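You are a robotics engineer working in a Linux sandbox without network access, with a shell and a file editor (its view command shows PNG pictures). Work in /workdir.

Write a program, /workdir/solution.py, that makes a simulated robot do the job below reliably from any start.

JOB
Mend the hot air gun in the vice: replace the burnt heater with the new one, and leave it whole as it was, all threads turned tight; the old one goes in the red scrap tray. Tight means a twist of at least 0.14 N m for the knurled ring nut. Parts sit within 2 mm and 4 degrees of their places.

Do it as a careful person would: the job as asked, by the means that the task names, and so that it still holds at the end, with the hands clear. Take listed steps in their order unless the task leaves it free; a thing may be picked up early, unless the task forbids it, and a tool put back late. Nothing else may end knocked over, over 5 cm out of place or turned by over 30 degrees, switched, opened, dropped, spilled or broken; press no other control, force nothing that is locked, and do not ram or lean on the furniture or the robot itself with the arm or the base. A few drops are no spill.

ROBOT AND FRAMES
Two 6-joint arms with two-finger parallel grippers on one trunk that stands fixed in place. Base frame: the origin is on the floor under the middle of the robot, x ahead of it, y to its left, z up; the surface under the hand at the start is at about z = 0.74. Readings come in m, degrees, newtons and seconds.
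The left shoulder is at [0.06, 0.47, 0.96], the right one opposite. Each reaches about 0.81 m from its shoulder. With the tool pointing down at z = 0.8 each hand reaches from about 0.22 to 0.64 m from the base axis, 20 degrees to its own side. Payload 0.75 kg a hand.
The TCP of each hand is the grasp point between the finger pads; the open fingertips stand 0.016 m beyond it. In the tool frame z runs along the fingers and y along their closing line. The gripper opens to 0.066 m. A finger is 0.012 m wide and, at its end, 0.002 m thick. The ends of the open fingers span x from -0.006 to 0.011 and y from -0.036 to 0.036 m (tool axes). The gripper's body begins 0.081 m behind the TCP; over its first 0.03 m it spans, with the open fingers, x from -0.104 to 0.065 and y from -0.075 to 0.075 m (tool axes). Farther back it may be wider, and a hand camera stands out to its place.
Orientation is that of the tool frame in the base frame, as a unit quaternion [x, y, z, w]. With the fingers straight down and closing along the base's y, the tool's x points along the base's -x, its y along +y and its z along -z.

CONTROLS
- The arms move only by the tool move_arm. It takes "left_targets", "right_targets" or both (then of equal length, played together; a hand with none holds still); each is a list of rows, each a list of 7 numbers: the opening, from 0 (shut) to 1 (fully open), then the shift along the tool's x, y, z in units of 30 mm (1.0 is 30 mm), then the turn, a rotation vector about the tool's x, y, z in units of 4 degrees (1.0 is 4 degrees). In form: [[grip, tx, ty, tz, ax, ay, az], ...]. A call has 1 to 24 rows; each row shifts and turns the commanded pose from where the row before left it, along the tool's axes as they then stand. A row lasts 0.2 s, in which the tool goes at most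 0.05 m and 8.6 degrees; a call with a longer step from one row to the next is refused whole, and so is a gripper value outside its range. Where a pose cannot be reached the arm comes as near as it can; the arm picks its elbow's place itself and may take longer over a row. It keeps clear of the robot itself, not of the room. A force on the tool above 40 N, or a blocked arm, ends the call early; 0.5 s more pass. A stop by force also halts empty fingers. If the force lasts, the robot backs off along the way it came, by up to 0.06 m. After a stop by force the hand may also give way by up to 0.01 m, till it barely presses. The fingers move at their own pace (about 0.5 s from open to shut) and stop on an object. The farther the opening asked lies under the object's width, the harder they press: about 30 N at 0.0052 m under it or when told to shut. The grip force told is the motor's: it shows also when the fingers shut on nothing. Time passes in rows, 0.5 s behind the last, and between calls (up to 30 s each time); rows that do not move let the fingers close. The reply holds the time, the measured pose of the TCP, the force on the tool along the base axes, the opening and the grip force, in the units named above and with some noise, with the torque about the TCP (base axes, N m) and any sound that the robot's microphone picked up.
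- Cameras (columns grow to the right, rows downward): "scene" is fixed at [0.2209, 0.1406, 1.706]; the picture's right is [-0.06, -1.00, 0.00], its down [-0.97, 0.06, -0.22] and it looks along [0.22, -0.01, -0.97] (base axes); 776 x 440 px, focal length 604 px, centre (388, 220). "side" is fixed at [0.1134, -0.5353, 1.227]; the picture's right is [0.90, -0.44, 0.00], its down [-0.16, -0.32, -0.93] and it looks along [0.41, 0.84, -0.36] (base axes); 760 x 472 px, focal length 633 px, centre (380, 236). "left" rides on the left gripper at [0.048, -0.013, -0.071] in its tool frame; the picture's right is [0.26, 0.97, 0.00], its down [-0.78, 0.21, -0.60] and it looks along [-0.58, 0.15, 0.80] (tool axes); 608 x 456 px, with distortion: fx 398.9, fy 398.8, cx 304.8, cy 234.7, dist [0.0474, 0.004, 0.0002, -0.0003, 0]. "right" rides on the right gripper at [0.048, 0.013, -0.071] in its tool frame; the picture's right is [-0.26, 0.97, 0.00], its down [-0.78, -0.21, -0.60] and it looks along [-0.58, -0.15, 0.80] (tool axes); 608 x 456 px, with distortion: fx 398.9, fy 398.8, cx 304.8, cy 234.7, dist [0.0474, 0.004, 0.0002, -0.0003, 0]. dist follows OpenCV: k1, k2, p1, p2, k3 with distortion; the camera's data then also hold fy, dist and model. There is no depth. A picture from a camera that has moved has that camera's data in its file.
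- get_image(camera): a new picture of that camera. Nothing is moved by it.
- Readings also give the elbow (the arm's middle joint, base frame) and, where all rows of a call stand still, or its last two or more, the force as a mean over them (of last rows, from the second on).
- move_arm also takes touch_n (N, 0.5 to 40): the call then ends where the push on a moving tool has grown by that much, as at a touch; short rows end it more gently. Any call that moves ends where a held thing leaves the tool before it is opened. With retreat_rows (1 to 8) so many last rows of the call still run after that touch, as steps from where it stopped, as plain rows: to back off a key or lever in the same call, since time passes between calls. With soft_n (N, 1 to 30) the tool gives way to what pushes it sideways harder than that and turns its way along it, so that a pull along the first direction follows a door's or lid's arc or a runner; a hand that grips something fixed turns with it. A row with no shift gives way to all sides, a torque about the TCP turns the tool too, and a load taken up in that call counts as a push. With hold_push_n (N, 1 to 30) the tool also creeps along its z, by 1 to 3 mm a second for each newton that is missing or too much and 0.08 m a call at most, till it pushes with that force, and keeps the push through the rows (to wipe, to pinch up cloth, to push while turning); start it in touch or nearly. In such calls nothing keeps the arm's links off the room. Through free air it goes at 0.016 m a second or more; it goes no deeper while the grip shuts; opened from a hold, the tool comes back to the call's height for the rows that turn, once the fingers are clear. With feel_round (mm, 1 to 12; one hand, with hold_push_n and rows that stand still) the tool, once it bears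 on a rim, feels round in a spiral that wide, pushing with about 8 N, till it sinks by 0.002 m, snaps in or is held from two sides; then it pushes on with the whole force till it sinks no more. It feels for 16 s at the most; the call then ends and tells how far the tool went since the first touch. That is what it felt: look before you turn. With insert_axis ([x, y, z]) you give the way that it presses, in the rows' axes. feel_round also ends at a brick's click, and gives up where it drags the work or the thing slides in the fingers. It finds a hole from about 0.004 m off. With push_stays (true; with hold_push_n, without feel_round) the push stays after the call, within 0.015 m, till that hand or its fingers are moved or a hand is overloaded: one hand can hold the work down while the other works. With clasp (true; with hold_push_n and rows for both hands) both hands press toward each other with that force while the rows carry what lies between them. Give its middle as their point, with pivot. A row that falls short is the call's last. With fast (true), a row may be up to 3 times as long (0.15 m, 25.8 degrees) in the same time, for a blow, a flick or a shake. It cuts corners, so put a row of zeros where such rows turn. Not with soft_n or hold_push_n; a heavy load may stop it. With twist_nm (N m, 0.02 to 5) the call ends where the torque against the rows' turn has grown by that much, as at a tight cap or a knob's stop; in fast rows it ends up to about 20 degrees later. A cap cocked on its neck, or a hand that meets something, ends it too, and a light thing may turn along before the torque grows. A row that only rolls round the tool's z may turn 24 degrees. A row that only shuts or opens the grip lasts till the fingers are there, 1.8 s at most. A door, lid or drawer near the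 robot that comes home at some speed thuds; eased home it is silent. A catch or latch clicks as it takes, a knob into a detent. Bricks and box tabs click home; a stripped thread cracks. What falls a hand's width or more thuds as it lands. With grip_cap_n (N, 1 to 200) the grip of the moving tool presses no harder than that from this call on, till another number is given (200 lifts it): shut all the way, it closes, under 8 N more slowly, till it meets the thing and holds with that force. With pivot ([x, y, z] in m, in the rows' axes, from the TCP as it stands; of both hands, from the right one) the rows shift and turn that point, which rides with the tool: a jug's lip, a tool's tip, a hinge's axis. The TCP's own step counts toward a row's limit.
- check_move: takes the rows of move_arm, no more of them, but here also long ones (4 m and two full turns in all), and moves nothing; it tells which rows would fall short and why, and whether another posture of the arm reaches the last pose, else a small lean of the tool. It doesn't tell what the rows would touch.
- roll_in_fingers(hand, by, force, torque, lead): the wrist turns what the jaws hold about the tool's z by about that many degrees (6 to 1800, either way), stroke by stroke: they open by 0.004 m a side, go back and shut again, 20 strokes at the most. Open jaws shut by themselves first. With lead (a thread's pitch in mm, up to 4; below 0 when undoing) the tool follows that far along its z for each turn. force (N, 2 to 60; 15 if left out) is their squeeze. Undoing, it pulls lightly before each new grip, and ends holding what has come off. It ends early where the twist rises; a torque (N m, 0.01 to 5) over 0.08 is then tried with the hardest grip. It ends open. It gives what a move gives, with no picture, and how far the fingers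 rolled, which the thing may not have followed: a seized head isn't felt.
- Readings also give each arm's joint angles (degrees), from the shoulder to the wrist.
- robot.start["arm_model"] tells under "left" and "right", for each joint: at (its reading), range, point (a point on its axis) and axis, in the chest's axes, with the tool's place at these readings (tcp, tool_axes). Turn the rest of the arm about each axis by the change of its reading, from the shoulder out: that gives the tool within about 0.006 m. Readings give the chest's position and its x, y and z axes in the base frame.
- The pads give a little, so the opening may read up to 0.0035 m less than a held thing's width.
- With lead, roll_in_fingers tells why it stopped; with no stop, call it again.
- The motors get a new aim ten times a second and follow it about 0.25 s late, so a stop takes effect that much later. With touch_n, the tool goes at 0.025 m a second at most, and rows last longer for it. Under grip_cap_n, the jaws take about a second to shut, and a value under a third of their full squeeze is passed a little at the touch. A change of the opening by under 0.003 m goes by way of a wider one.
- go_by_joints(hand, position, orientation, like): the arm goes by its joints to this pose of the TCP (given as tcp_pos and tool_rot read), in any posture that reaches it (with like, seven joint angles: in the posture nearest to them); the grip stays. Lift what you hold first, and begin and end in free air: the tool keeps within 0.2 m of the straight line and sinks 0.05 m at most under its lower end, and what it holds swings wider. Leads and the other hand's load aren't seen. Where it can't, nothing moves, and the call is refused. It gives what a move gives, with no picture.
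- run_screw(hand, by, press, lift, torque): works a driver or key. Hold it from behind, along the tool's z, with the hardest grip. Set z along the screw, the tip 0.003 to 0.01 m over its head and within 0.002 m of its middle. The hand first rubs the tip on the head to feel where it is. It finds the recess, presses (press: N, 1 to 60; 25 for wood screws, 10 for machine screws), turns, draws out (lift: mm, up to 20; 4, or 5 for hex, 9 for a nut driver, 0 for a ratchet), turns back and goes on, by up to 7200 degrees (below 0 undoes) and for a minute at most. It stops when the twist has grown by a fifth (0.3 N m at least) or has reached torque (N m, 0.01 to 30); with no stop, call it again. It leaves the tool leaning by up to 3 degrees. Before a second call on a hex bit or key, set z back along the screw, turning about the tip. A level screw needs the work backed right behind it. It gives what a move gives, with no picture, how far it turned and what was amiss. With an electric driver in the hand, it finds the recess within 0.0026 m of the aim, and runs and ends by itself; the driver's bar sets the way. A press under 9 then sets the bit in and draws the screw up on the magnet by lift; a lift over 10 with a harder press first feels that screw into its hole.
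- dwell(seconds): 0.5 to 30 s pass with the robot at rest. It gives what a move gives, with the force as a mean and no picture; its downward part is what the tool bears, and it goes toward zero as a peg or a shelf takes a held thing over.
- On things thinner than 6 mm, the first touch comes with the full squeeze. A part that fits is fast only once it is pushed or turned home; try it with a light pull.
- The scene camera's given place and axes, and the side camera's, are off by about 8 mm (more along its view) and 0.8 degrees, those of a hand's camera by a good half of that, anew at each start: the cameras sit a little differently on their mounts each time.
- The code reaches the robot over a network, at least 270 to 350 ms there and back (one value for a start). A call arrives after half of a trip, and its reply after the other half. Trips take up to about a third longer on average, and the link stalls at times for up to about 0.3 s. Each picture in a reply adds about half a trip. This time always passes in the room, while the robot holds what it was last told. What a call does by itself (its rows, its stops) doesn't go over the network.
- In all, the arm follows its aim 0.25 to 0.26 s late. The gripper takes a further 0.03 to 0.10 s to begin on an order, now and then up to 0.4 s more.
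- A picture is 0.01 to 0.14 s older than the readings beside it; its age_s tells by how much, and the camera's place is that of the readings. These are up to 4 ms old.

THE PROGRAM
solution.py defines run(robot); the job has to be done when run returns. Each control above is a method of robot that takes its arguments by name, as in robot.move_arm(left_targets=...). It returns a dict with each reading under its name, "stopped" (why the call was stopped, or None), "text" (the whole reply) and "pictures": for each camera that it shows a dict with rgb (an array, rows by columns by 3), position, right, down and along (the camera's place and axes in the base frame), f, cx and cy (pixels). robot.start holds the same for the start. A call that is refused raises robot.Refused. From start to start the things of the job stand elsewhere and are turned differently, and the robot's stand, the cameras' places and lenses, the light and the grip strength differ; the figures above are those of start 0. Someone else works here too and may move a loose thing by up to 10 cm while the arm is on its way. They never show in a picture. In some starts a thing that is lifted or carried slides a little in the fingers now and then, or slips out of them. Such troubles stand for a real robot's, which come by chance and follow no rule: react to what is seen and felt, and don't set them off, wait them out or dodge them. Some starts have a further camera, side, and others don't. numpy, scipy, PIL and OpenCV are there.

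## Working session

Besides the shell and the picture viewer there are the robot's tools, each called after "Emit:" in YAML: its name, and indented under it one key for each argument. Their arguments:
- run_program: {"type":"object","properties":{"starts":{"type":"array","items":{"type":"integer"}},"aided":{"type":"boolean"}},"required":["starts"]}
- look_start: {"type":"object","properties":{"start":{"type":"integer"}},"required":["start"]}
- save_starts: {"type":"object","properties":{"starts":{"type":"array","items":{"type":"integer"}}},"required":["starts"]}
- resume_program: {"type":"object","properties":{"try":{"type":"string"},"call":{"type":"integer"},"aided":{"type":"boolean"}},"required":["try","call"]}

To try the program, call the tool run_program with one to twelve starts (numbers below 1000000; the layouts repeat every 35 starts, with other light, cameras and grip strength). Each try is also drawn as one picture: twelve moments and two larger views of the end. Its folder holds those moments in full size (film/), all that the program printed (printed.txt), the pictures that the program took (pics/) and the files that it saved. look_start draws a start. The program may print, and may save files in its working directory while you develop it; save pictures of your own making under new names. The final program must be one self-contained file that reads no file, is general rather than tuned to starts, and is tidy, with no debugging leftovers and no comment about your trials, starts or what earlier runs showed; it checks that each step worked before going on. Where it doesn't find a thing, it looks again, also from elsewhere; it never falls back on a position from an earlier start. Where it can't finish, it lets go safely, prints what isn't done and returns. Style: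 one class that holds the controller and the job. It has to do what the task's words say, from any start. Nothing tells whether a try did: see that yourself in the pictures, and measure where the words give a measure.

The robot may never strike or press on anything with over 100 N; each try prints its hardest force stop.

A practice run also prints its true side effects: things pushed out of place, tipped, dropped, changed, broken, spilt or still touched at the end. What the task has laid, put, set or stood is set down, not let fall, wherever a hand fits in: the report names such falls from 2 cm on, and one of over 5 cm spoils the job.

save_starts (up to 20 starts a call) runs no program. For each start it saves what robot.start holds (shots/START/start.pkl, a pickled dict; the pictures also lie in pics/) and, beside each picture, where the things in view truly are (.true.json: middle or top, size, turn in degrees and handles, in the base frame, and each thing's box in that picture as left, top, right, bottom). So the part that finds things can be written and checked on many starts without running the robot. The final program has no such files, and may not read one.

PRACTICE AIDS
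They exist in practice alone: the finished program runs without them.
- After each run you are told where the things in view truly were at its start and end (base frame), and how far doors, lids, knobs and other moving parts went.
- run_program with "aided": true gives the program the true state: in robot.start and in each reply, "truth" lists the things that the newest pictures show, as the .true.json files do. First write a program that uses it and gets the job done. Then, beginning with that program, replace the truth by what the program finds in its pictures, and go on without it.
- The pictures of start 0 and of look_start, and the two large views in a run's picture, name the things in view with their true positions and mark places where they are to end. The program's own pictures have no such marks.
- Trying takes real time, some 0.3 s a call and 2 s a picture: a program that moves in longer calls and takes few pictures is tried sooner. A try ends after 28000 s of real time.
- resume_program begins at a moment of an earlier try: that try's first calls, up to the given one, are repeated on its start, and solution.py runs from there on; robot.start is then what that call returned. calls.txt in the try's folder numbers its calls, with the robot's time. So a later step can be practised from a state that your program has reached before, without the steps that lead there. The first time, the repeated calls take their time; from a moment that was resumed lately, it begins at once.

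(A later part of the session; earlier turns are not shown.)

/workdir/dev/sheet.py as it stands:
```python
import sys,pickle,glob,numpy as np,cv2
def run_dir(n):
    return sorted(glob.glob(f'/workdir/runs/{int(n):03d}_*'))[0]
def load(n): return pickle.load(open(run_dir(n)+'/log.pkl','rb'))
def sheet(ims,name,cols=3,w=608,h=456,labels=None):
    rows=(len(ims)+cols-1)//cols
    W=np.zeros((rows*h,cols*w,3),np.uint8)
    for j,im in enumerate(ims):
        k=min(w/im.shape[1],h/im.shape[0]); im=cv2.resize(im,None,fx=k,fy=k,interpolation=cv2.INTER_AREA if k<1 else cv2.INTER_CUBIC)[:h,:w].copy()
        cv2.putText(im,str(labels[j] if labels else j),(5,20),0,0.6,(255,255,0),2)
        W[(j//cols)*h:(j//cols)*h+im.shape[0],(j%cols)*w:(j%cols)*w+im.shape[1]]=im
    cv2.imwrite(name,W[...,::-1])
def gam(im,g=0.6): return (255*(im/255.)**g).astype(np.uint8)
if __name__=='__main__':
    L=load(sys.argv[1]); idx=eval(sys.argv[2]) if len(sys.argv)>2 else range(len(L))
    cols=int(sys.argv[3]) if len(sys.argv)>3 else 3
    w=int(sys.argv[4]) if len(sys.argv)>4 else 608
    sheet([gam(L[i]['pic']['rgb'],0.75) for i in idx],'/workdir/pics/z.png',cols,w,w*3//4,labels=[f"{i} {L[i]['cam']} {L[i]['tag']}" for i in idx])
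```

```bash
cd /workdir; cat src/61_see.py src/70_move.py src/30_models.py
```

```text
    def picture(self, camera="left"):
        reply = self.robot.get_image(camera=camera)
        self.listen(reply)
        view = make_view(reply["pictures"][camera], camera)
        if camera == "left":
            self.q = self.joints(T=moved(view.told, -self.bias) @ inv(self.mount))
            way = np.linalg.norm((self.q - self.last_seen_from) * [1, 1, 1, 1, 1, 0.1])
            self.doubt[:6, :6] += np.diag(min(0.025 + 0.3 * way, 0.5) * np.radians([1, 1, 1, 3, 3, 3])) ** 2
            self.last_seen_from = self.q
            for name, side in FINGERS.items():
                self.define(name, "hand", pose([0, side * self.gap() / 2, 0]), 0.15, 0.05)
        return view

    def see(self, view, *names):
        """Corrects the poses if the picture shows the named things about where they are expected."""
        fit = self.fit(view, names)
        if fit.score >= CLEAR:
            self.accept(fit)
        return fit.score >= CLEAR

    def slips(self, view):
        """The poses that best suit the picture, of those that the held thing takes by sliding and swivelling."""
        T, options = self.things[self.held].pose, []
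        eye = inv(self.things["left"].pose)
        for slide, swivel in product(range(-15 if self.gripped() else -54, 7, 3), range(-15, 16, 3)):
            slipped = pose(PAD, turn("y", swivel)) @ pose(-PAD) @ T @ pose((0, 0, slide * MM))
            shape, seen = SHAPES[self.held], eye @ slipped
            marks = edge_points(view, shape, seen, [(shape, seen)])
            if len(marks.at) > 15:
                options.append((best_shifts(view.maps, *edge_normals(view, marks, seen), 10, 1)[0][1], slipped))
        return [slipped for _, slipped in sorted(options, key=lambda option: -option[0])[:5]]

    def follow(self, view, name):
        """Like see, for a thing with all on it that may have slid in the fingers or been pushed along the table."""
        twist = np.sqrt(self.doubt[self.slot(name), self.slot(name)][5, 5]) / DEG
        if name == self.held == "new" and twist < 3:
            self.loosen(name, 0, (0, 0, 1.5))
        names, thing, doubt = self.family(name), self.things[name], self.doubt.copy()
        start, others = thing.pose, []
        options = [(self.fit(view, names), start, 0.03)]
        if name == self.held:
            self.loosen(name, (2, 0.2, 2), (0.5, 3, 0.5), inv(start) @ pose(PAD))
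            self.loosen(name, 0, (0, 0, 8))
            others = [start] + (self.slips(view) if options[0][0].score < SHARP else [])
        elif name != "vice":
            self.loosen(name, (10, 10, 0), (0, 0, 8), pose(rotation=start[:3, :3].T))
            others = [start]
        for thing.pose in others:
            options.append((self.fit(view, names), thing.pose, 0 if thing.pose is start else -0.01))
        best, chosen, _ = max(options, key=lambda option: option[0].score + option[2])
        seen = best.score >= {"vice": FAINT, "tray": PLAIN}.get(name, CLEAR)
        thing.pose, self.doubt = chosen if seen else start, doubt
        if seen:
            self.accept(best)
        return seen

    def find_twist(self, view, name, twists):
        """Tells by which of these angles a nearly symmetric thing is turned about its axis."""
        thing, options = self.things[name], []
        for thing.pose in [thing.pose @ pose(rotation=turn("z", twist)) for twist in twists]:
            options.append((self.fit(view, [name]).score, thing.pose))
        thing.pose = max(options, key=lambda option: option[0])[1]
        return self.see(view, name)

    def colours(self, view, name, points, change=None):
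        """The colours seen at points (mm) of a thing."""
        pixels = project(view, apply(self.in_view(view, name, change), np.array(points) * MM))
        x, y = np.clip(np.round(pixels), 0, view.size - 1).astype(int).T
        return view.rgb[y, x] + 1

    def tray_cover(self, view):
        """The share of the tray's visible floor that is not red."""
        floor = np.array(grid(range(-42, 43, 3), range(-57, 58, 3), 6))
        shown = ~hidden(apply(self.in_view(view, "tray"), floor * MM), self.solids(view))
        red, green, _ = self.colours(view, "tray", floor[shown]).T
        return np.mean(red / green < 0.7 * np.median(red / green)) if shown.any() else 0.0

    def suppose(self, name, parent, T):
        """Sets a rough pose for a thing in a seat or on the table."""
        leans = 8 if lies(T) else 4 if name == "tube" else 0.1
        spreads = ((1, 1, 4), 2) if parent else ((30, 30, 5 if lies(T) else 0.3), (leans, leans, 6))
        self.define(name, parent, T, 0, (0, 0, 20 * lies(T)))
        self.loosen(name, *spreads, pose((0, 0, 0.035 * lies(T)), T[:3, :3].T))
        if name == "tube":
            self.define("nut", "tube", np.eye(4), (0.7, 0.7, 6 if lies(T) else 1.5), 1 if parent else 6)

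    def search(self, view, name, area):
        """Looks for a thing in its seats and all over an area of the table, and sets its pose if it shows."""
        things, doubt = dict(self.things), self.doubt.copy()
        best = Record(score=0.6 if name in SEATS else CLEAR, things=None)
        *probes, suits = COLOURS[name]
        places = [(parent, pose((0, 0, height))) for parent, height in SEATS.get(name, {}).items()]
        for parent, T in places + [(None, T) for T in self.candidates(view, name, area)]:
            self.suppose(name, parent, T)
            fit = self.fit(view, self.family(name), farthest=4 if parent is None else 40)
            if fit.score > best.score and fit.count > 50:
                if parent or suits(*(np.median(self.colours(view, name, points, fit.change), 0) for points in probes)):
                    best, best.things = fit, dict(self.things)
        self.things, self.doubt = best.things or things, doubt
        if best.things:
            self.accept(best)
        return best.things is not None

    def changes(self, view, near):
        """Places in the work area at which the scene differs from its first picture, the nearest first."""
        differs = np.linalg.norm(view.tones - self.first_scene, axis=2) > 11
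        patches = cv2.morphologyEx(differs.astype(np.uint8), cv2.MORPH_OPEN, np.ones((5, 5)))
        spots = [self.at_height(view, pixel, 0.015) for pixel in cv2.connectedComponentsWithStats(patches)[3][1:]]
        inside = [spot for spot in spots if all(low < at < high for at, (low, high) in zip(spot, WORK_AREA))]
        return sorted(inside, key=lambda spot: np.linalg.norm(spot - near))[:4]
    # ------------------------------------------------------------ moving

    def reading(self, side="left"):
        return pose(self.state[f"{side}_tcp_pos"], Rotation.from_quat(self.state[f"{side}_tool_rot"]).as_matrix())

    def joints(self, side="left", T=None):
        arm = self.arms[side]
        coarse = np.radians(self.state[f"{side}_joint angles"])[arm.used]
        fine = backward(arm, self.reading(side) if T is None else T, coarse)
        return coarse if fine is None else fine

    def gap(self):
        return self.state["left_finger_gap"]

    def gripped(self):
        """Whether the fingers are as far apart as the held thing is thick."""
        return self.gap() > WIDTH[self.held] - 0.005

    def listen(self, reply):
        """The heater snaps as it goes home and pops as it comes loose."""
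        for line in reply["text"].splitlines():
            for sound in re.findall("snap|pop", line) if line.startswith("heard") else ():
                self.snapped = sound == "snap" and self.scrapped

    def solve(self, target, side="left"):
        """Joint angles for a pose with the elbow up and the wrist bent down, or None."""
        arm = self.arms[side]
        outward = bearing(target[:3, 3] - arm.points[0])
        q = backward(arm, target, np.radians([-outward, 25, 80, 0, 70, heading_of(target) - outward]))
        return None if q is None else np.r_[q[:5], wrap(q[5], 2 * np.pi)]

    def posture(self, T, bend=5):
        """Joint readings at which the hand truly is at T, with the wrist bent so much and the elbow twice that."""
        q, limits = self.solve(T @ inv(self.things["hand"].pose)), self.arms["left"].limits
        if q is None:
            return None
        q = q - self.offsets
        inside = (q > limits[:, 0] + bend / 8 * DEG) & (q < limits[:, 1] - bend / 8 * DEG)
        return q if inside.all() and min(q[2] / 2, q[4]) > bend * DEG else None

    def need_posture(self, T):
        q = self.posture(T)
        if q is None:
            raise RuntimeError("a pose is out of reach")
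        return q

    def lead(self, q, way):
        """How far the aim must run ahead of each joint to drag it that way (-1 to 1) against friction."""
        arm = self.arms["left"]
        back, ahead = FRICTION.copy()
        back[1] *= np.linalg.norm((forward(arm, q)[0][:3, 3] - arm.points[0])[:2])
        return way * np.where(way < 0, back, ahead)

    def send(self, aims, side, **options):
        """One call through these aims. Returns those that it has left out because the arm fell short."""
        opening = self.opening if side == "left" else 1.0
        changes = [unstep(inv(a) @ b) for a, b in zip(aims, aims[1:])]
        rows = [[opening, *(change / ROW).tolist()] for change in changes]
        self.state = self.robot.move_arm(**{f"{side}_targets": rows}, **options)
        self.q, self.aims[side] = self.joints(), self.reading(side) if self.state["stopped"] else aims[-1]
        self.listen(self.state)
        short = re.search(r"out of reach.*?row (\d+)(?:.*?short by ([\d.]+) m and ([\d.]+))?", self.state["text"])
        if self.state["stopped"] or not short:
            return []
        row, metres, degrees = int(short[1]), float(short[2] or 1), float(short[3] or 0)
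        length = np.linalg.norm(changes[row - 1].reshape(2, 3), axis=1) @ [1, 0.1]
        self.aims[side] = between(aims[row], aims[row - 1], min((metres + 0.1 * degrees * DEG) / (length + 1e-9), 1))
        return aims[row:]

    def play(self, path, side="left", **options):
        """Sends aims, one or more rows each. Returns False at a stop on twist; any other stop is an error."""
        for _ in range(8):
            aims, gap = in_rows(self.aims[side], path), self.gap()
            missed = self.send(aims[:25], side, **options)
            if stopped := self.state["stopped"]:
                if "twist_nm" in options and not re.search("force|blocked|left the tool", stopped):
                    return False
                raise RuntimeError(stopped)
            if self.held and self.gap() < gap - 0.004:
                raise RuntimeError(f"the {TITLES[self.held]} has slipped")
            path = [moved(T, 3 * MM * bool(missed) * self.inward(T)) for T in missed + aims[25:]]
            if not path:
                return True
        raise RuntimeError("the arm does not reach that far")

    def drive(self, last, pace=0.03, side="left"):
        """Moves along a straight line to these joint readings, by pace metres a row and slower at the end."""
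        arm, first = self.arms[side], self.q if side == "left" else self.joints(side)
        start, target = forward(arm, first)[0][:3, 3], forward(arm, last)[0]
        shift, line = target[:3, 3] - start, []
        for share in np.linspace(0, 1, 21):
            q = first + share * (last - first)
            straight = backward(arm, pose(start + share * shift, forward(arm, q)[0][:3, :3]), q)
            line.append(q if straight is None else straight)
        changes = np.diff(line, axis=0)
        lengths = np.maximum(np.linalg.norm(shift) / 20 / pace, abs(changes).max(1) / (7 * DEG)) + 1e-6
        left = np.cumsum(np.r_[0, 0.3, 0.6, np.ones(int(lengths.sum()))])
        marks = np.interp(lengths.sum() - left[left < lengths.sum()][::-1], np.r_[0, np.cumsum(lengths)], np.arange(21))
        path = []
        for mark in marks:
            i = min(int(mark), 19)
            q = line[i] + (mark - i) * changes[i]
            lead = self.lead(q, np.clip(20 * changes[i] / (0.15 * DEG), -1, 1)) if side == "left" else 0
            if not path:
                path.append(forward(arm, first + 0.8 * lead)[0])
            path.append(forward(arm, q + lead)[0])
        self.trim = np.zeros(3)
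        self.play(path + path[-1:] * 2 + [target], side)
        if pace >= 0.01:
            # Rows are relative, so their sum drifts; in free air the hand itself shows where the aim lies.
            rest, most = unstep(inv(self.aims[side]) @ self.reading(side)), np.repeat([3 * MM, 0.7 * DEG], 3)
            self.aims[side] = self.aims[side] @ step(0.3 * np.clip(rest, -most, most))

    def load(self):
        """How far the aim lies below the hand."""
        return forward(self.arms["left"], self.q)[0][2, 3] - self.aims["left"][2, 3]

    def loaded(self, q, depth):
        """An aim so far below the posture q that bears on shoulder and elbow alone and leaves the wrist straight."""
        arm, share = self.arms["left"], np.array([0, 1, 0.5 * (depth > 0), 0, 0, 0])
        return forward(arm, q - share * depth / (forward(arm, q)[1][2] @ share))[0]

    def nudge(self, T, sink=0.0, most=0.008):
        """Lets the hand creep sideways toward T, led too gently for its joints to break loose, and sink a bit."""
        arm, start = self.arms["left"], self.aims["left"]
        q, here = self.need_posture(T), forward(arm, self.q)[0][:3, 3]
        target = forward(arm, q)[0]
        off = (target[:3, 3] - here) * [1, 1, 0]
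        self.trim = np.clip(self.trim + 0.2 * np.clip(off, -1.5 * MM, 1.5 * MM), -2 * MM, 2 * MM)
        aim = moved(target, np.clip(2 * off, -CREEP, CREEP) + self.trim)
        aim[2, 3] = here[2] - max(sink, -2 * MM)
        near = backward(arm, aim, q)
        depth = np.clip(self.load() + sink, -0.025, most) - max(sink, -2 * MM)
        end = self.loaded(q if near is None else near, depth)
        self.play([between(start, end, min(k / 5, 1)) for k in range(1, 11)])

    def go(self, T, tolerance=None, pace=0.03):
        """Takes the hand to a true pose; with a tolerance, that closely from side to side."""
        for _ in range(6 if tolerance else 1):
            hand = self.where("hand")
            off = T[:3, 3] - hand[:3, 3]
            if not tolerance or np.linalg.norm(unstep(inv(hand) @ T) * np.repeat([1, 0.1], 3)) > 3.5 * MM:
                self.drive(self.need_posture(T), pace)
            elif np.linalg.norm(off * [1, 1, 0.4]) > tolerance:
                self.nudge(T, -0.7 * off[2])
            else:
                break

    def set_gap(self, metres, **options):
        self.opening = min(metres / 0.066, 1.0)
        self.play([self.aims["left"]], **options)
def vice_shape():
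    across = turn("x", 90)
    screws = [lathe([(4.2, 11.39), (4.2, 11.4), (1.8, 12.1)], (x, y, 0), sides=16, marks=(1, 2), hide=(0,), solid=False)
              for x in (-26, 26) for y in (-50, 50)]
    jaws = [slab((-22, 22), y, (9.6, 55.4), 3, hide=(0,)) for y in ((18.7, 36.5), (-36.5, -18.7))]
    return join(slab((-38, 38), (-62, 62), (0, 9.6), 8), *screws, *jaws,
                lathe([(10.8, 60.3), (10.8, 67.9)], (0, 0, 36), across, sides=24),
                lathe([(3.8, 36.5), (3.8, 60.3)], (0, 0, 36), across, sides=24, hide=(0, 1)),
                lathe([(15.2, 18), (16.8, 93), (18.1, 96), (18.1, 96.8), (13.8, 96.81), (13.8, 105.5)],
                      hide=(0, 1, 4, 5)),
                lathe([(13.8, 105.5), (13.8, 111), (11.65, 111.01)], hide=(0,), marks=(2,), solid=False),
                slab((-7.5, 7.5), (-8.5, 8.5), (105.9, 106), 3, hide=(0,)),
                slab((-3.2, 3.2), (-6.2, 6.2), (105.9, 106), 0.05, hide=(0,)))


def heater_shape():
    studs = [lathe([(1.28, 66.59), (1.28, 66.6)], (4 * np.sin(a), 4 * np.cos(a), 0), sides=10, hide=(0,), solid=False)
             for a in np.arange(6) * np.pi / 3]
    wires = [lathe([(8.6, z), (8.6, z + 1.4)], marks=(0, 1), solid=False, hide=(-1,)) for z in (24.1, 39.1, 54.1)]
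    return join(slab((-2.6, 2.6), (-5.6, 5.6), (0, 8.3), 0.05, hide=(1,)), *studs, *wires,
                lathe([(9, 8.3), (9, 16.9), (8.55, 16.91), (8.55, 62.7), (7.55, 62.71), (7.55, 65.6), (6.5, 66.5)],
                      marks=(1, 5, 6), hide=(2, 4)))


def stand_shape():
    return join(slab((-85, 85), (-25, 25), (0, 5.7), 6),
                *[slab((x - 13, x + 13), (-15, 15), (5.7, 16.6), 3, marks=(0,)) for x in (0, 60)],
                slab((56.8, 63.2), (-6.2, 6.2), (16.5, 16.6), 0.05, hide=(0,)),
                lathe([(8, 5.7), (8, 25)], (-60, 0, 0), sides=24))


def tray_shape():
    shell = loft([rounded((i - 50, 50 - i), (i - 65, 65 - i), z, 10 - i)
                  for i, z in ((0, 1), (0, 27.3), (1.6, 27.3), (1.6, 4))], hide=(3,), solid=False)
    shell.sharp[:] = False
    blocks = [slab(x, y, (1, top), 0.05, hide=(-1, 0, 1)) for x, y, top in (
        ((-50, -48.4), (-58, 58), 27.3), ((48.4, 50), (-58, 58), 27.3), ((-43, 43), (-65, -63.4), 27.3),
        ((-43, 43), (63.4, 65), 27.3), ((-47, 47), (-62, 62), 4))]
    return join(shell, *blocks)


def finger_shape(side, sections):
    """A finger from (z, x from, x to, y at each of these on the inner face, y outside) sections."""
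    rings = np.array([[(x1, side * y1, z), (x1, side * out, z), (x0, side * out, z), (x0, side * y0, z)]
                      for z, x0, x1, y0, y1, out in sections], float)
    mesh = loft(rings if side > 0 else rings[:, ::-1], hide=(0,))
    mesh.sharp[:] = False
    return mesh


FINGERS = {"finger a": -1, "finger b": 1}
SHAPES = {
    "vice": vice_shape(), "stand": stand_shape(), "tray": tray_shape(), "old": heater_shape(), "new": heater_shape(),
    "nut": lathe([(17.9, 0), (17.9, 14.3), (11.55, 14.31)], marks=(2,)),
    "tube": lathe([(13.5, 2), (13.5, 3.5), (11.1, 3.51), (11.1, 63.6), (4.7, 75.6), (4.7, 86), (3.8, 86.01)],
                  marks=(6,), hide=(2, 4)),
    **{name: finger_shape(side, [(-14, -11.3, 15.1, 2.8, 0, 14.6), (16, -1, 9, 0, 0, 1.8)])
       for name, side in FINGERS.items()}}
FINGER_SHADOWS = {
    name: finger_shape(side, [(-62, -30, 34, 7, 7, 38), (-28, -18.5, 20, 2.3, 2.3, 23),
                              (17.5, -2.5, 10.5, -1.2, -1.2, 3.3)]) for name, side in FINGERS.items()}


def grid(xs, ys, z):
    return [(x, y, z) for x in xs for y in ys]


def along(*heights):
    return [(0, 0, z) for z in heights]


def all_round(tilt=0, height=0, middle=0):
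    return [pose((0, 0, height * MM), turn("z", yaw) @ turn("y", tilt)) @ pose((0, 0, -middle * MM))
            for yaw in range(0, 360, 10)]


# The ways in which each thing can rest on the table; the tube may lean in its nut.
STANCES = {**dict.fromkeys(("vice", "stand", "tray"), all_round()),
           **dict.fromkeys(("old", "new"), all_round(90, 11, 33)),
           "tube": [np.eye(4)] + all_round(11)[::3] + all_round(96, 15, 40)}

# Points on and around a thing (mm), and a test of the two colours seen there.
COLOURS = {
    "vice": (grid((-31, 31), (-40, -20, 0, 20, 40), 10), grid((-50, 50), (-40, -20, 0, 20, 40), 0),
             lambda on, around: 0.25 < on.sum() / around.sum() < 0.85),
    "stand": (grid((-40, -25, 25, 40), (-15, 0, 15), 6), grid((-60, -30, 0, 30, 60), (-35, 35), 0),
              lambda on, around: on.sum() > 1.1 * around.sum()),
    "tray": (grid((-25, 0, 25), (-40, 0, 40), 4), grid((-65, 65), (-40, 0, 40), 0),
             lambda on, around: on[0] / on[1] > 1.4 * around[0] / around[1]),
    "tube": (along(5, 8), along(*range(30, 70, 5)), lambda nut, tube: nut.sum() < tube.sum()),
    "old": (along(30, 35, 45, 50), along(11, 14), lambda body, base: body.sum() < 0.65 * base.sum()),
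    "new": (along(30, 35, 45, 50), along(11, 14), lambda body, base: body.sum() > 0.65 * base.sum())}

# Balls (x, y, z, radius in mm) that cover each thing, and boxes that cover the gripper above its fingers.
# The great ball stands for the leaflet that leans back behind the vice.
BALLS = {name: np.array(balls) * MM for name, balls in {
    "vice": [(0, 0, 60, 20), (0, 0, 80, 20), (0, 0, 97, 19), (0, -28, 35, 30), (0, 28, 35, 30), (0, -62, 36, 14),
             (2058, 0, -560, 2000)],
    "tray": [(*point, 12) for point in grid((-46, 46), range(-60, 61, 20), 17) + grid((-23, 0, 23), (-61, 61), 17)],
    "stand": [(*point, 10) for point in grid((-6, 6, 54, 66), (-8, 8), 9) + [(-60, 0, 17)]],
    "tube": [(0, 0, z, 13) for z in range(8, 66, 14)] + [(0, 0, 80, 7)],
    "nut": [(x, y, 7, 11) for x, y, _ in grid((-7, 7), (-7, 7), 0)],
    **dict.fromkeys(("old", "new"), [(0, 0, z, 10) for z in range(8, 60, 10)])}.items()}
GRIPPER = MM * np.array([((-45, -45, -220), (42, 45, -140)), ((-110, -45, -140), (42, 45, -111)),
                         ((-104, -75, -111), (65, 75, -81)), ((32, -30, -90), (64, 4, -55))])
```

```bash
cd /workdir; ls; cat dev/inject.py; cat dev/lg.sh; ls -d */044_* 2>/dev/null | head; cat dev/off.py | head -50
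```

```text
dev
pics
runs
shots
solution.py
src
src_v1
src_v2
src_v3
src_v4
src_v5
src_v6
src_v7
src_v8
src_v9
start0
tab.py
from debug import *
import glob
class Inj(Dbg):
    """plan: [(step, nth drive while held, fraction of that call)]"""
    plan=[]; until=None
    def next_step(s):
        f=super().next_step(); s.cur=f.__name__ if f else None; s.nd=0
        if s.plan and s.plan[0][0]==s.cur and isinstance(s.plan[0][1],str) and len(s.plan[0])==3:
            _,name,(dx,dy,a)=s.plan[0]; s.plan=s.plan[1:]; t=s.things[name]
            t.pose=moved(t.pose,(dx,dy,0))@pose(rotation=turn('z',a)); s.log('  INJECT shift',name); return f
        if s.until and not s.plan and s.cur in s.until: return None
        return f
    def drive(s,last,pace=0.03,side='left'):
        if s.held and side=='left':
            if s.plan and s.plan[0][:2]==(s.cur,s.nd):
                frac=s.plan[0][2]; s.plan=s.plan[1:]; r=s.robot; mv=r.move_arm
                def m(**k):
                    del r.move_arm; rows=k['left_targets']; i=min(int(frac*len(rows)),len(rows)-3)
                    for j in (i,i+1): rows[j][0]=0.55
                    s.log('  INJECT drop row',i,'of',len(rows)); return mv(**k)
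                r.move_arm=m
            s.nd+=1
        return super().drive(last,pace,side)
    def set_gap(s,m,**k):
        if m==0 and s.plan and s.plan[0]==(s.cur,'miss'):
            s.plan=s.plan[1:]; s.log('  INJECT miss'); return super().set_gap(0.03)
        return super().set_gap(m,**k)
    def snap(s,*a): return {k:v for k,v in super().snap(*a).items() if k not in('plan','until')}
def auto(robot,table):
    """table: {(run, call): (plan, until)} or {start: (plan, until)}"""
    st=robot.start
    for key,(plan,until) in table.items():
        if isinstance(key,int):
            if st['clock']>0: continue
            s0=pickle.load(open(f'/workdir/shots/{key%35}/start.pkl','rb'))
            if np.linalg.norm(np.subtract(s0['left_tcp_pos'],st['left_tcp_pos']))>.003: continue
            res=None
        else:
            ck=pickle.load(open(f'/workdir/runs/{key[0]}/ck_{key[1]}.pkl','rb'))['state']
            if not(0<=st['clock']-ck['clock']+.01<8 and np.linalg.norm(np.subtract(ck['left_tcp_pos'],st['left_tcp_pos']))<.002): continue
            res=(key[0],f'ck_{key[1]}')
        Inj.plan,Inj.until=plan,until; return play(robot,resume=res,cls=Inj)
    print('no entry'); return play(robot,cls=Inj) if st['clock']==0 else None
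#!/bin/bash
# lg.sh run from to [regex]
awk -v a=$2 -v b=$3 '$1>=a && $1<=b' runs/$1/log.txt | grep -E "${4:-.}" | sed 's/  */ /g' | cut -c1-${5:-170}
runs/044_start1
runs/044_start13
runs/044_start20
runs/044_start23
runs/044_start25
runs/044_start30
runs/044_start31
runs/044_start6
# offline helpers
import sys,glob,pickle; sys.path.insert(0,'/workdir/dev')
from debug import *
from sheet import sheet
def state(run,n):
    d=sorted(glob.glob(f'/workdir/runs/{run}*'))[0]
    snap,raw,cam=pickle.load(open(f'{d}/v/{n}.pkl','rb'))
    J=HeaterSwap.__new__(HeaterSwap); J.__dict__.update(snap); J.raw=raw
    return J,make_view(raw,cam)
def zoom(J,view,names,box=None,k=3,change=None,g=0.7,dots=True):
    x0,y0,x1,y1=box or (0,0,*view.size)
    im=(255*(J.raw['rgb'][y0:y1,x0:x1]/255.)**g).astype(np.uint8); im=cv2.resize(im,None,fx=k,fy=k,interpolation=cv2.INTER_CUBIC)
    if dots:
      for n,m in J.outlines(view,names,change,spacing=5).items():
        px,nn=edge_normals(view,m,J.in_view(view,n,change)); d,w=choose_edges(*edge_offers(view,px,nn,3),1.2)
        for p,ww in zip((px-[x0,y0]+.5)*k-.5,w): cv2.circle(im,tuple(np.round(p).astype(int)),1,(0,255,0) if ww>.4 else (255,0,255),-1)
    return im
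def show(ims,cols=None):
    h=max(i.shape[0] for i in ims); w=max(i.shape[1] for i in ims); sheet(ims,'/workdir/pics/z.png',cols or len(ims),w,h)
def plot(x,y,c=None,title='',w=360,h=260,xl=None,yl=None,line=False):
    im=np.full((h,w,3),255,np.uint8); x=np.asarray(x,float); y=np.asarray(y,float)
    xl=xl or (x.min(),x.max()+1e-9); yl=yl or (y.min(),y.max()+1e-9)
    X=lambda v:int(35+(v-xl[0])/(xl[1]-xl[0])*(w-45)); Y=lambda v:int(h-18-(v-yl[0])/(yl[1]-yl[0])*(h-40))
    for lim,ax in((xl,0),(yl,1)):
        s=10**np.floor(np.log10((lim[1]-lim[0])/3)); s*=[k for k in(1,2,5,10) if (lim[1]-lim[0])/(s*k)<8][0]
        for v in np.arange(np.ceil(lim[0]/s),np.floor(lim[1]/s)+1)*s:
            col=(120,)*3 if abs(v)<1e-9 else (220,)*3
            if ax==0: cv2.line(im,(X(v),20),(X(v),h-18),col); cv2.putText(im,f'{v:g}',(X(v)-8,h-4),0,.35,(0,0,0))
            else: cv2.line(im,(35,Y(v)),(w-10,Y(v)),col); cv2.putText(im,f'{v:g}',(0,Y(v)+4),0,.35,(0,0,0))
    c=np.arange(len(x)) if c is None else np.asarray(c,float); cs=cv2.applyColorMap(((c-c.min())/(np.ptp(c)+1e-9)*255).astype(np.uint8),cv2.COLORMAP_JET)[:,0,::-1]
    for i,(a,b,k) in enumerate(zip(x,y,cs)):
        cv2.circle(im,(X(a),Y(b)),2,tuple(map(int,k)),-1)
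        if line and i: cv2.line(im,(X(x[i-1]),Y(y[i-1])),(X(a),Y(b)),(150,150,150))
    cv2.putText(im,title,(60,14),0,.45,(0,0,0)); return im
def replay(run,ns,act):
    """Carries the estimates through the saved pictures ns; act(J,view,n) does the looking."""
    J=None
    for n in ns:
        K,v=state(run,n)
        if J is not None:
            way=np.linalg.norm((K.q-J.q)*[1,1,1,1,1,0.1]); J.doubt[:6,:6]+=np.diag(min(0.025+0.3*way,0.5)*np.radians([1,1,1,3,3,3]))**2
            for k in('q','state','truth','raw'): setattr(J,k,getattr(K,k))
            for k in('finger a','finger b'): J.things[k]=K.things[k]
        else: J=K
        act(J,v,n)
    return J
```

```bash
cd /workdir; cat dev/debug.py; cat src/60_estimate.py
```

```text
import sys,os,pickle,time,traceback; sys.path.insert(0,'/workdir/dev')
from main import *
import main as _m
np.set_printoptions(suppress=True,precision=1,linewidth=200)
SC=np.r_[[1000]*3,[1/DEG]*3]
TN={'tube':'steel heater tube','nut':'knurled ring nut','new':'new heater','old':'burnt heater','stand':'heater stand','tray':'red scrap tray'}
MID={'tube':.043,'nut':.0075,'new':.033,'old':.033,'stand':.013,'tray':.014}
def fmt(v): return '['+' '.join(f'{x:.1f}' for x in v)+']'
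class Proxy:
    def __init__(s,r,owner): s._r=r; s._o=owner; s.start=r.start; s.Refused=getattr(r,'Refused',Exception)
    def __getattr__(s,n):
        f=getattr(s._r,n)
        def g(**k):
            r=f(**k); o=s._o; o.n+=1
            if n=='get_image': o.raw=r['pictures'][k['camera']]; o.truth={t['name']:t for t in r.get('truth') or []}; o.npic+=1
            else:
                o.moves.append((o.n,n,dict(o.aims),{k:v for k,v in r.items() if k.startswith('left') or k in('clock','stopped')}))
                e=[l for l in r['text'].split('\n') if l and not re.match(r'(right|left)_|(right|left) joints allow|head|chest|clock|stops so far|stopped in',l)]
                if r['stopped'] or e: o.log('  !!',r['stopped'],e)
            if n=='get_image' and 'heard' in r['text']: o.log('  !! img',[l for l in r['text'].split('\n') if 'heard' in l])
            return r
        return g
class Dbg(HeaterSwap):
    def __init__(s,robot):
        s.moves=[]; s.drives=[]; s.n=0; s.npic=0; s.truth={}; s.f=open('log.txt','w'); s.im=None
        s.robot=Proxy(robot,s)
        if 'arm_model' in robot.start and robot.start.get('clock',1)==0: super().__init__(s.robot)
    def log(s,*a): print(s.n,*a,file=s.f,flush=True)
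    def snap(s,full=False): return {k:v for k,v in s.__dict__.items() if k not in("robot","f","raw","im","state","moves","drives")+(() if full else ("first_scene",))}|{'state':{k:v for k,v in s.state.items() if k not in('pictures','truth')}}
    def check(s,name): pickle.dump(s.snap(True),open(f'ck_{s.n}.pkl','wb')); s.log('=====',name,'t',s.state['clock'])
    def restore(s,path): s.undone=1200; s.__dict__.update(pickle.load(open(path,"rb")))
    def picture(s,camera='left'):
        v=super().picture(camera); os.makedirs('v',exist_ok=True)
        pickle.dump((s.snap(),s.raw,camera),open(f'v/{s.n}.pkl','wb'))
        s.im=(255*(s.raw['rgb']/255.)**0.7).astype(np.uint8); s.tag=s.n; cv2.imwrite(f'v/{s.n}.jpg',s.im[...,::-1]); return v
    def draw(s,view,names,change=None,bad=False):
        for n,m in s.outlines(view,names,change).items():
            px,nn=edge_normals(view,m,s.in_view(view,n,change)); d,w=choose_edges(*edge_offers(view,px,nn,3),1.2)
            for p,ww in zip(np.round(px).astype(int),w): s.im[p[1]:p[1]+2,p[0]:p[0]+2]=(255,0,0) if bad else (0,255,0) if ww>.4 else (255,0,255)
        cv2.imwrite(f'v/{s.tag}.jpg',s.im[...,::-1])
    def fit(s,view,names,**k):
        s.lastfit=f=super().fit(view,names,**k); s.__dict__.get('fits',[]).append(f); return f
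    def terr(s,names):
        o=[]
        for n in names:
            t=s.truth.get(TN.get(n))
            if t and 'centre' in t:
                T=s.where(n); o.append(f"{n}{fmt((apply(T,(0,0,MID[n]))-t['centre'])*1000)}"+(f"y{wrap(bearing(T[:3,0])-90-t['yaw'],180):.0f}" if n in('new','old','stand','tray') else '')+f" t{np.degrees(np.arccos(min(1,T[2,2]))):.1f}/{t['tilt']}")
        return ' '.join(o)
    def see(s,view,*names,**k):
        ok=super().see(view,*names,**k); f=s.lastfit
        s.draw(view,names,None if ok else getattr(f,'change',None),not ok)
        s.log('see','OK' if ok else 'FAIL',f'{f.score:.2f} n{getattr(f,"count",0)} s{getattr(f,"strain",0):.0f}',' '.join(f'{n}:{v:.2f}' for n,v in f.scores.items()),
              'M'+fmt(unstep(inv(s.mount)@s.things['left'].pose)*SC) if 'finger a' in names else 'D'+fmt(s.offsets/DEG)+fmt(s.things['hand'].pose[:3,3]*1000),s.terr(names),
              'H'+fmt(unstep(pose(rotation=np.diag([-1.,1,-1]))@s.things[s.held].pose)[:3]*1000) if s.held in names else '')
        del s.lastfit; return ok
    def search(s,view,name,*a,**k):
        ok=super().search(view,name,*a,**k); s.log('search',name,ok,fmt(s.where(name)[:3,3]*1000) if ok else '',s.terr([name]) if ok else '')
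        if ok: s.draw(view,[name])
        return ok
    def go(s,T,tolerance=None,*a,**k):
        t=s.state['clock']; r=super().go(T,tolerance,*a,**k); H=s.where('hand')
        s.log('  go',fmt(T[:3,3]*1000),f'h{bearing(T[:3,1])-90:.0f} t{np.degrees(np.arccos(min(1,-T[2,2]))):.0f} err',fmt((H[:3,3]-T[:3,3])*1000),f'{np.linalg.norm(unspin(H[:3,:3].T@T[:3,:3]))/DEG:.1f}',f"{s.state['clock']-t:.0f}s F",fmt(s.state['left_wrist_force'])); return r
    def drive(s,last,pace=0.03,side='left'):
        q=s.q; r=super().drive(last,pace,side)
        if side=='left': s.drives.append((s.n,q,last,s.q,s.held,pace))
        return r
    def nudge(s,T,sink=0,*a,**k):
        e0=s.where('hand')[:3,3]-T[:3,3]; z=s.reading()[2,3]
        r=super().nudge(T,sink,*a,**k); s.log('    nudge',fmt(e0*1000),'->',fmt((s.where('hand')[:3,3]-T[:3,3])*1000),f"aimz {(s.aims['left'][2,3]-s.reading()[2,3])*1000:.1f} F",fmt(s.state['left_wrist_force']),
            'rel'+fmt(apply(inv(s.where('vice')),s.where(s.held)[:3,3])*1000) if s.held else ''); return r
    def set_gap(s,m,**k):
        r=super().set_gap(m,**k)
        if m==0: s.log('  grip',s.gap(),s.state['left_grasp_force'])
        return r
    def follow(s,view,name):
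        s.fits=[]; ok=super().follow(view,name); fs=s.fits; del s.fits
        names=s.family(name); f=max(fs,key=lambda g:g.score+0.03*(g is fs[0]))
        s.draw(view,names,None if ok else getattr(f,'change',None),not ok)
        s.log('fol','OK' if ok else 'FAIL','/'.join(f'{g.score:.2f}' for g in fs),'WIDE' if f is not fs[0] else '',f'n{getattr(f,"count",0)} s{getattr(f,"strain",0):.0f}',' '.join(f'{n}:{v:.2f}' for n,v in f.scores.items()),
              'D'+fmt(s.offsets/DEG),s.terr(names),'H'+fmt(unstep(pose(rotation=np.diag([-1.,1,-1]))@s.things[s.held].pose)[:3]*1000) if s.held in names else '')
        s.__dict__.pop('lastfit',0); return ok
    def roll(s,degrees,pace=20,**k):
        r=super().roll(degrees,pace,**k)
        if pace<20: s.log(f'    roll {degrees:.0f} w{s.wrist():.1f} tq',s.state['left_wrist_torque'][2],f'off {s.off_centre()*1000:.1f} z{(s.where("hand")[2,3]-.74)*1000:.1f} gap',s.gap())
        return r
    def press(s,*a,**k):
        z=s.where('hand')[:3,3]; n=len(s.moves); super().press(*a,**k)
        s.log('  press',[(round((m[3]['left_tcp_pos'][2]-m[2]['left'][2,3])*1000),m[3]['left_wrist_force'][2]) for m in s.moves[n:]],fmt((s.where('hand')[:3,3]-z)*1000),s.snapped)
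    def tray_cover(s,view):
        r=super().tray_cover(view); s.log('  cover',round(float(r),3)); return r
    def next_step(s):
        f=super().next_step(); s.check(f.__name__ if f else 'end'); return f
    def attempt(s,action):
        def f():
            try: action()
            except Exception as e: s.log('TROUBLE',action.__name__,e,'' if isinstance(e,RuntimeError) else traceback.format_exc()); raise
        return super().attempt(f)
def play(robot,resume=None,steps=None,cls=Dbg):
    J=cls(robot)
    if resume:
        import glob
        J.restore(glob.glob(f'/workdir/runs/{resume[0]}/{resume[1]}.pkl')[0])
    try:
        if steps:
            for f in steps: f(J)
        else: J.work()
    except BaseException:
        J.log(traceback.format_exc()); print(traceback.format_exc()[-300:])
        try: J.picture(); J.picture('scene')
        except Exception: pass
    pickle.dump((J.moves,J.drives,J.arms['left']),open('moves.pkl','wb'))
    return J
    # ------------------------------------------------------------ knowing where things are

    @staticmethod
    def slot(name):
        return slice(6 * SLOTS.index(name), 6 * SLOTS.index(name) + 6)

    def define(self, name, parent, T, millimetres, degrees):
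        """Sets a thing's pose in its parent's frame and, along its own axes, how unsure that is."""
        self.things[name] = Record(parent=parent, pose=T)
        self.doubt[self.slot(name)] = self.doubt[:, self.slot(name)] = 0
        self.loosen(name, millimetres, degrees)

    def loosen(self, name, millimetres, degrees, frame=np.eye(4)):
        """Adds doubt about a thing's pose, along and about the axes of a frame on it."""
        R = frame[:3, :3]
        spread = np.block([[R, np.cross(frame[:3, 3], R.T).T], [0 * R, R]])
        spread *= np.r_[np.ones(3) * millimetres * MM, np.ones(3) * degrees * DEG]
        self.doubt[self.slot(name), self.slot(name)] += spread @ spread.T

    def family(self, name):
        """The thing and all that sits on it."""
        return [name] + [member for child, thing in self.things.items() if thing.parent == name and child in BALLS
                         for member in self.family(child)]

    def root(self, name):
        parent = self.things[name].parent
        return name if parent is None else self.root(parent)

    def on_gun(self, name):
        return name in self.things and self.things[name].parent == "vice"

    def where(self, name, change=None):
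        """True pose in the base frame, if need be after a change of all estimates."""
        if name is None:
            return np.eye(4)
        if name == "joints":
            return forward(self.arms["left"], self.q + self.offsets + (0 if change is None else change[:6]))[0]
        thing = self.things[name]
        T = thing.pose if change is None else thing.pose @ step(change[self.slot(name)])
        return self.where(thing.parent, change) @ T

    def accept(self, fit):
        for name, thing in self.things.items():
            thing.pose = thing.pose @ step(fit.change[self.slot(name)])
        self.offsets = self.offsets + fit.change[:6]
        self.doubt = fit.doubt

    def in_view(self, view, name, change=None):
        return inv(self.where(view.camera, change)) @ self.where(name, change)

    def solids(self, view, fingers=True, change=None):
        """All that may hide something in a picture, with its pose in the camera's frame."""
        shapes = {name: SHAPES[name] for name in self.things if name in BALLS}
        if fingers and view.camera == "left":
            shapes.update(FINGER_SHADOWS)
        return [(shape, self.in_view(view, name, change)) for name, shape in shapes.items()]

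    def outlines(self, view, names, change=None, spacing=4.0):
        """The edge points that each named thing should show."""
        scene = self.solids(view, not FINGERS.keys() & names, change)
        marks = {name: edge_points(view, SHAPES[name], self.in_view(view, name, change), scene, spacing)
                 for name in names}
        return {name: points for name, points in marks.items() if len(points.at) >= 5}

    def fit(self, view, names, farthest=130):
        """The change of all poses that best lays the named things on the picture's edges, with its score."""
        marks = self.outlines(view, names, spacing=5.0)
        if sum(len(points.at) for points in marks.values()) < 15:
            return Record(score=0.0, scores={})
        values, vectors = np.linalg.eigh(self.doubt)
        root = vectors[:, values > 1e-12] * np.sqrt(values[values > 1e-12])
        poses = {name: self.in_view(view, name) for name in names}
        gains = {name: 1e3 * np.array([unstep(inv(T) @ self.in_view(view, name, column / 1e3)) for column in root.T]).T
                 for name, T in poses.items()}
        pixels, normals = map(np.concatenate, zip(*(edge_normals(view, marks[name], poses[name]) for name in marks)))
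        rates = np.stack([np.vstack([edge_rates(view, marks[name], poses[name], way) @ gains[name] for name in marks])
                          for way in np.eye(2)], 1)
        starts = likely_starts(view, pixels, normals, rates, farthest)
        return max((self.refine(view, names, root, gains, start) for start in starts), key=lambda fit: fit.score)

    def refine(self, view, names, root, gains, start):
        """Draws the outlines onto nearby edges, ever more narrowly; start counts in standard deviations."""
        u = start
        for i, width in enumerate((5, 4, 3, 2.2, 1.6, 1.2, 1, 1, 1)):
            if i in (0, 3, 7):
                marks = self.outlines(view, names, root @ u)
            normal, pull, weights = np.eye(len(u)), -u, {}
            for name, points in marks.items():
                T = self.in_view(view, name, root @ u)
                pixels, normals = edge_normals(view, points, T)
                offsets, weights[name] = choose_edges(*edge_offers(view, pixels, normals, int(2.5 * width + 1)), width)
                rates = edge_rates(view, points, T, normals) @ gains[name]
                weighted = rates.T * weights[name] / (2 * (1 + width) ** 2)
                normal, pull = normal + weighted @ rates, pull + weighted @ offsets
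            u = u + np.linalg.solve(normal, pull)
        every = np.concatenate([np.zeros(8), *weights.values()])
        return Record(change=root @ u, doubt=root @ np.linalg.solve(normal, root.T), strain=u @ u,
                      score=every.mean() - 0.002 * u @ u, count=len(every) - 8,
                      scores={name: w.sum() / (len(w) + 4) for name, w in weights.items()})

    def at_height(self, view, pixel, height):
        """The point that a pixel shows, if it lies so high over the table."""
        eye = self.where(view.camera)
        ray = eye[:3, :3] @ rays(view, pixel)
        return eye[:3, 3] + ray * (TABLE + height - eye[2, 3]) / ray[2]

    def candidates(self, view, name, area):
        """Poses on the table at which a thing's outline matches the picture, best first."""
        eye = self.where(view.camera)
        shape = join(SHAPES["tube"], SHAPES["nut"]) if name == "tube" else SHAPES[name]
        tile = 0.12 * (eye[2, 3] - TABLE)
        xs, ys = (np.linspace(low + tile / 2, high - tile / 2, int((high - low) / tile) + 1) for low, high in area)
        found = []
        for x, y, stance in product(xs, ys, STANCES[name]):
            T = inv(eye) @ moved(stance, (x, y, TABLE))
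            origin = project(view, T[:3, 3])
            if not ((origin > 0) & (origin < view.size)).all():
                continue
            marks = edge_points(view, shape, T, [(shape, T)], 5.0)
            if len(marks.at) < 15:
                continue
            reach = 0.7 * tile * view.f[0] / T[2, 3]
            for shift, score in best_shifts(view.maps, *edge_normals(view, marks, T), reach, 2):
                found.append((score, pose(self.at_height(view, origin + shift, stance[2, 3]), stance[:3, :3])))
        chosen = []
        for _, T in sorted(found, key=lambda entry: -entry[0]):
            ends = [apply(T, along(0, 0.06)) - apply(other, along(0, 0.06)) for other in chosen]
            if len(chosen) < 10 and all(np.linalg.norm(apart, axis=1).max() > 0.015 for apart in ends):
                chosen.append(T)
        return chosen
```

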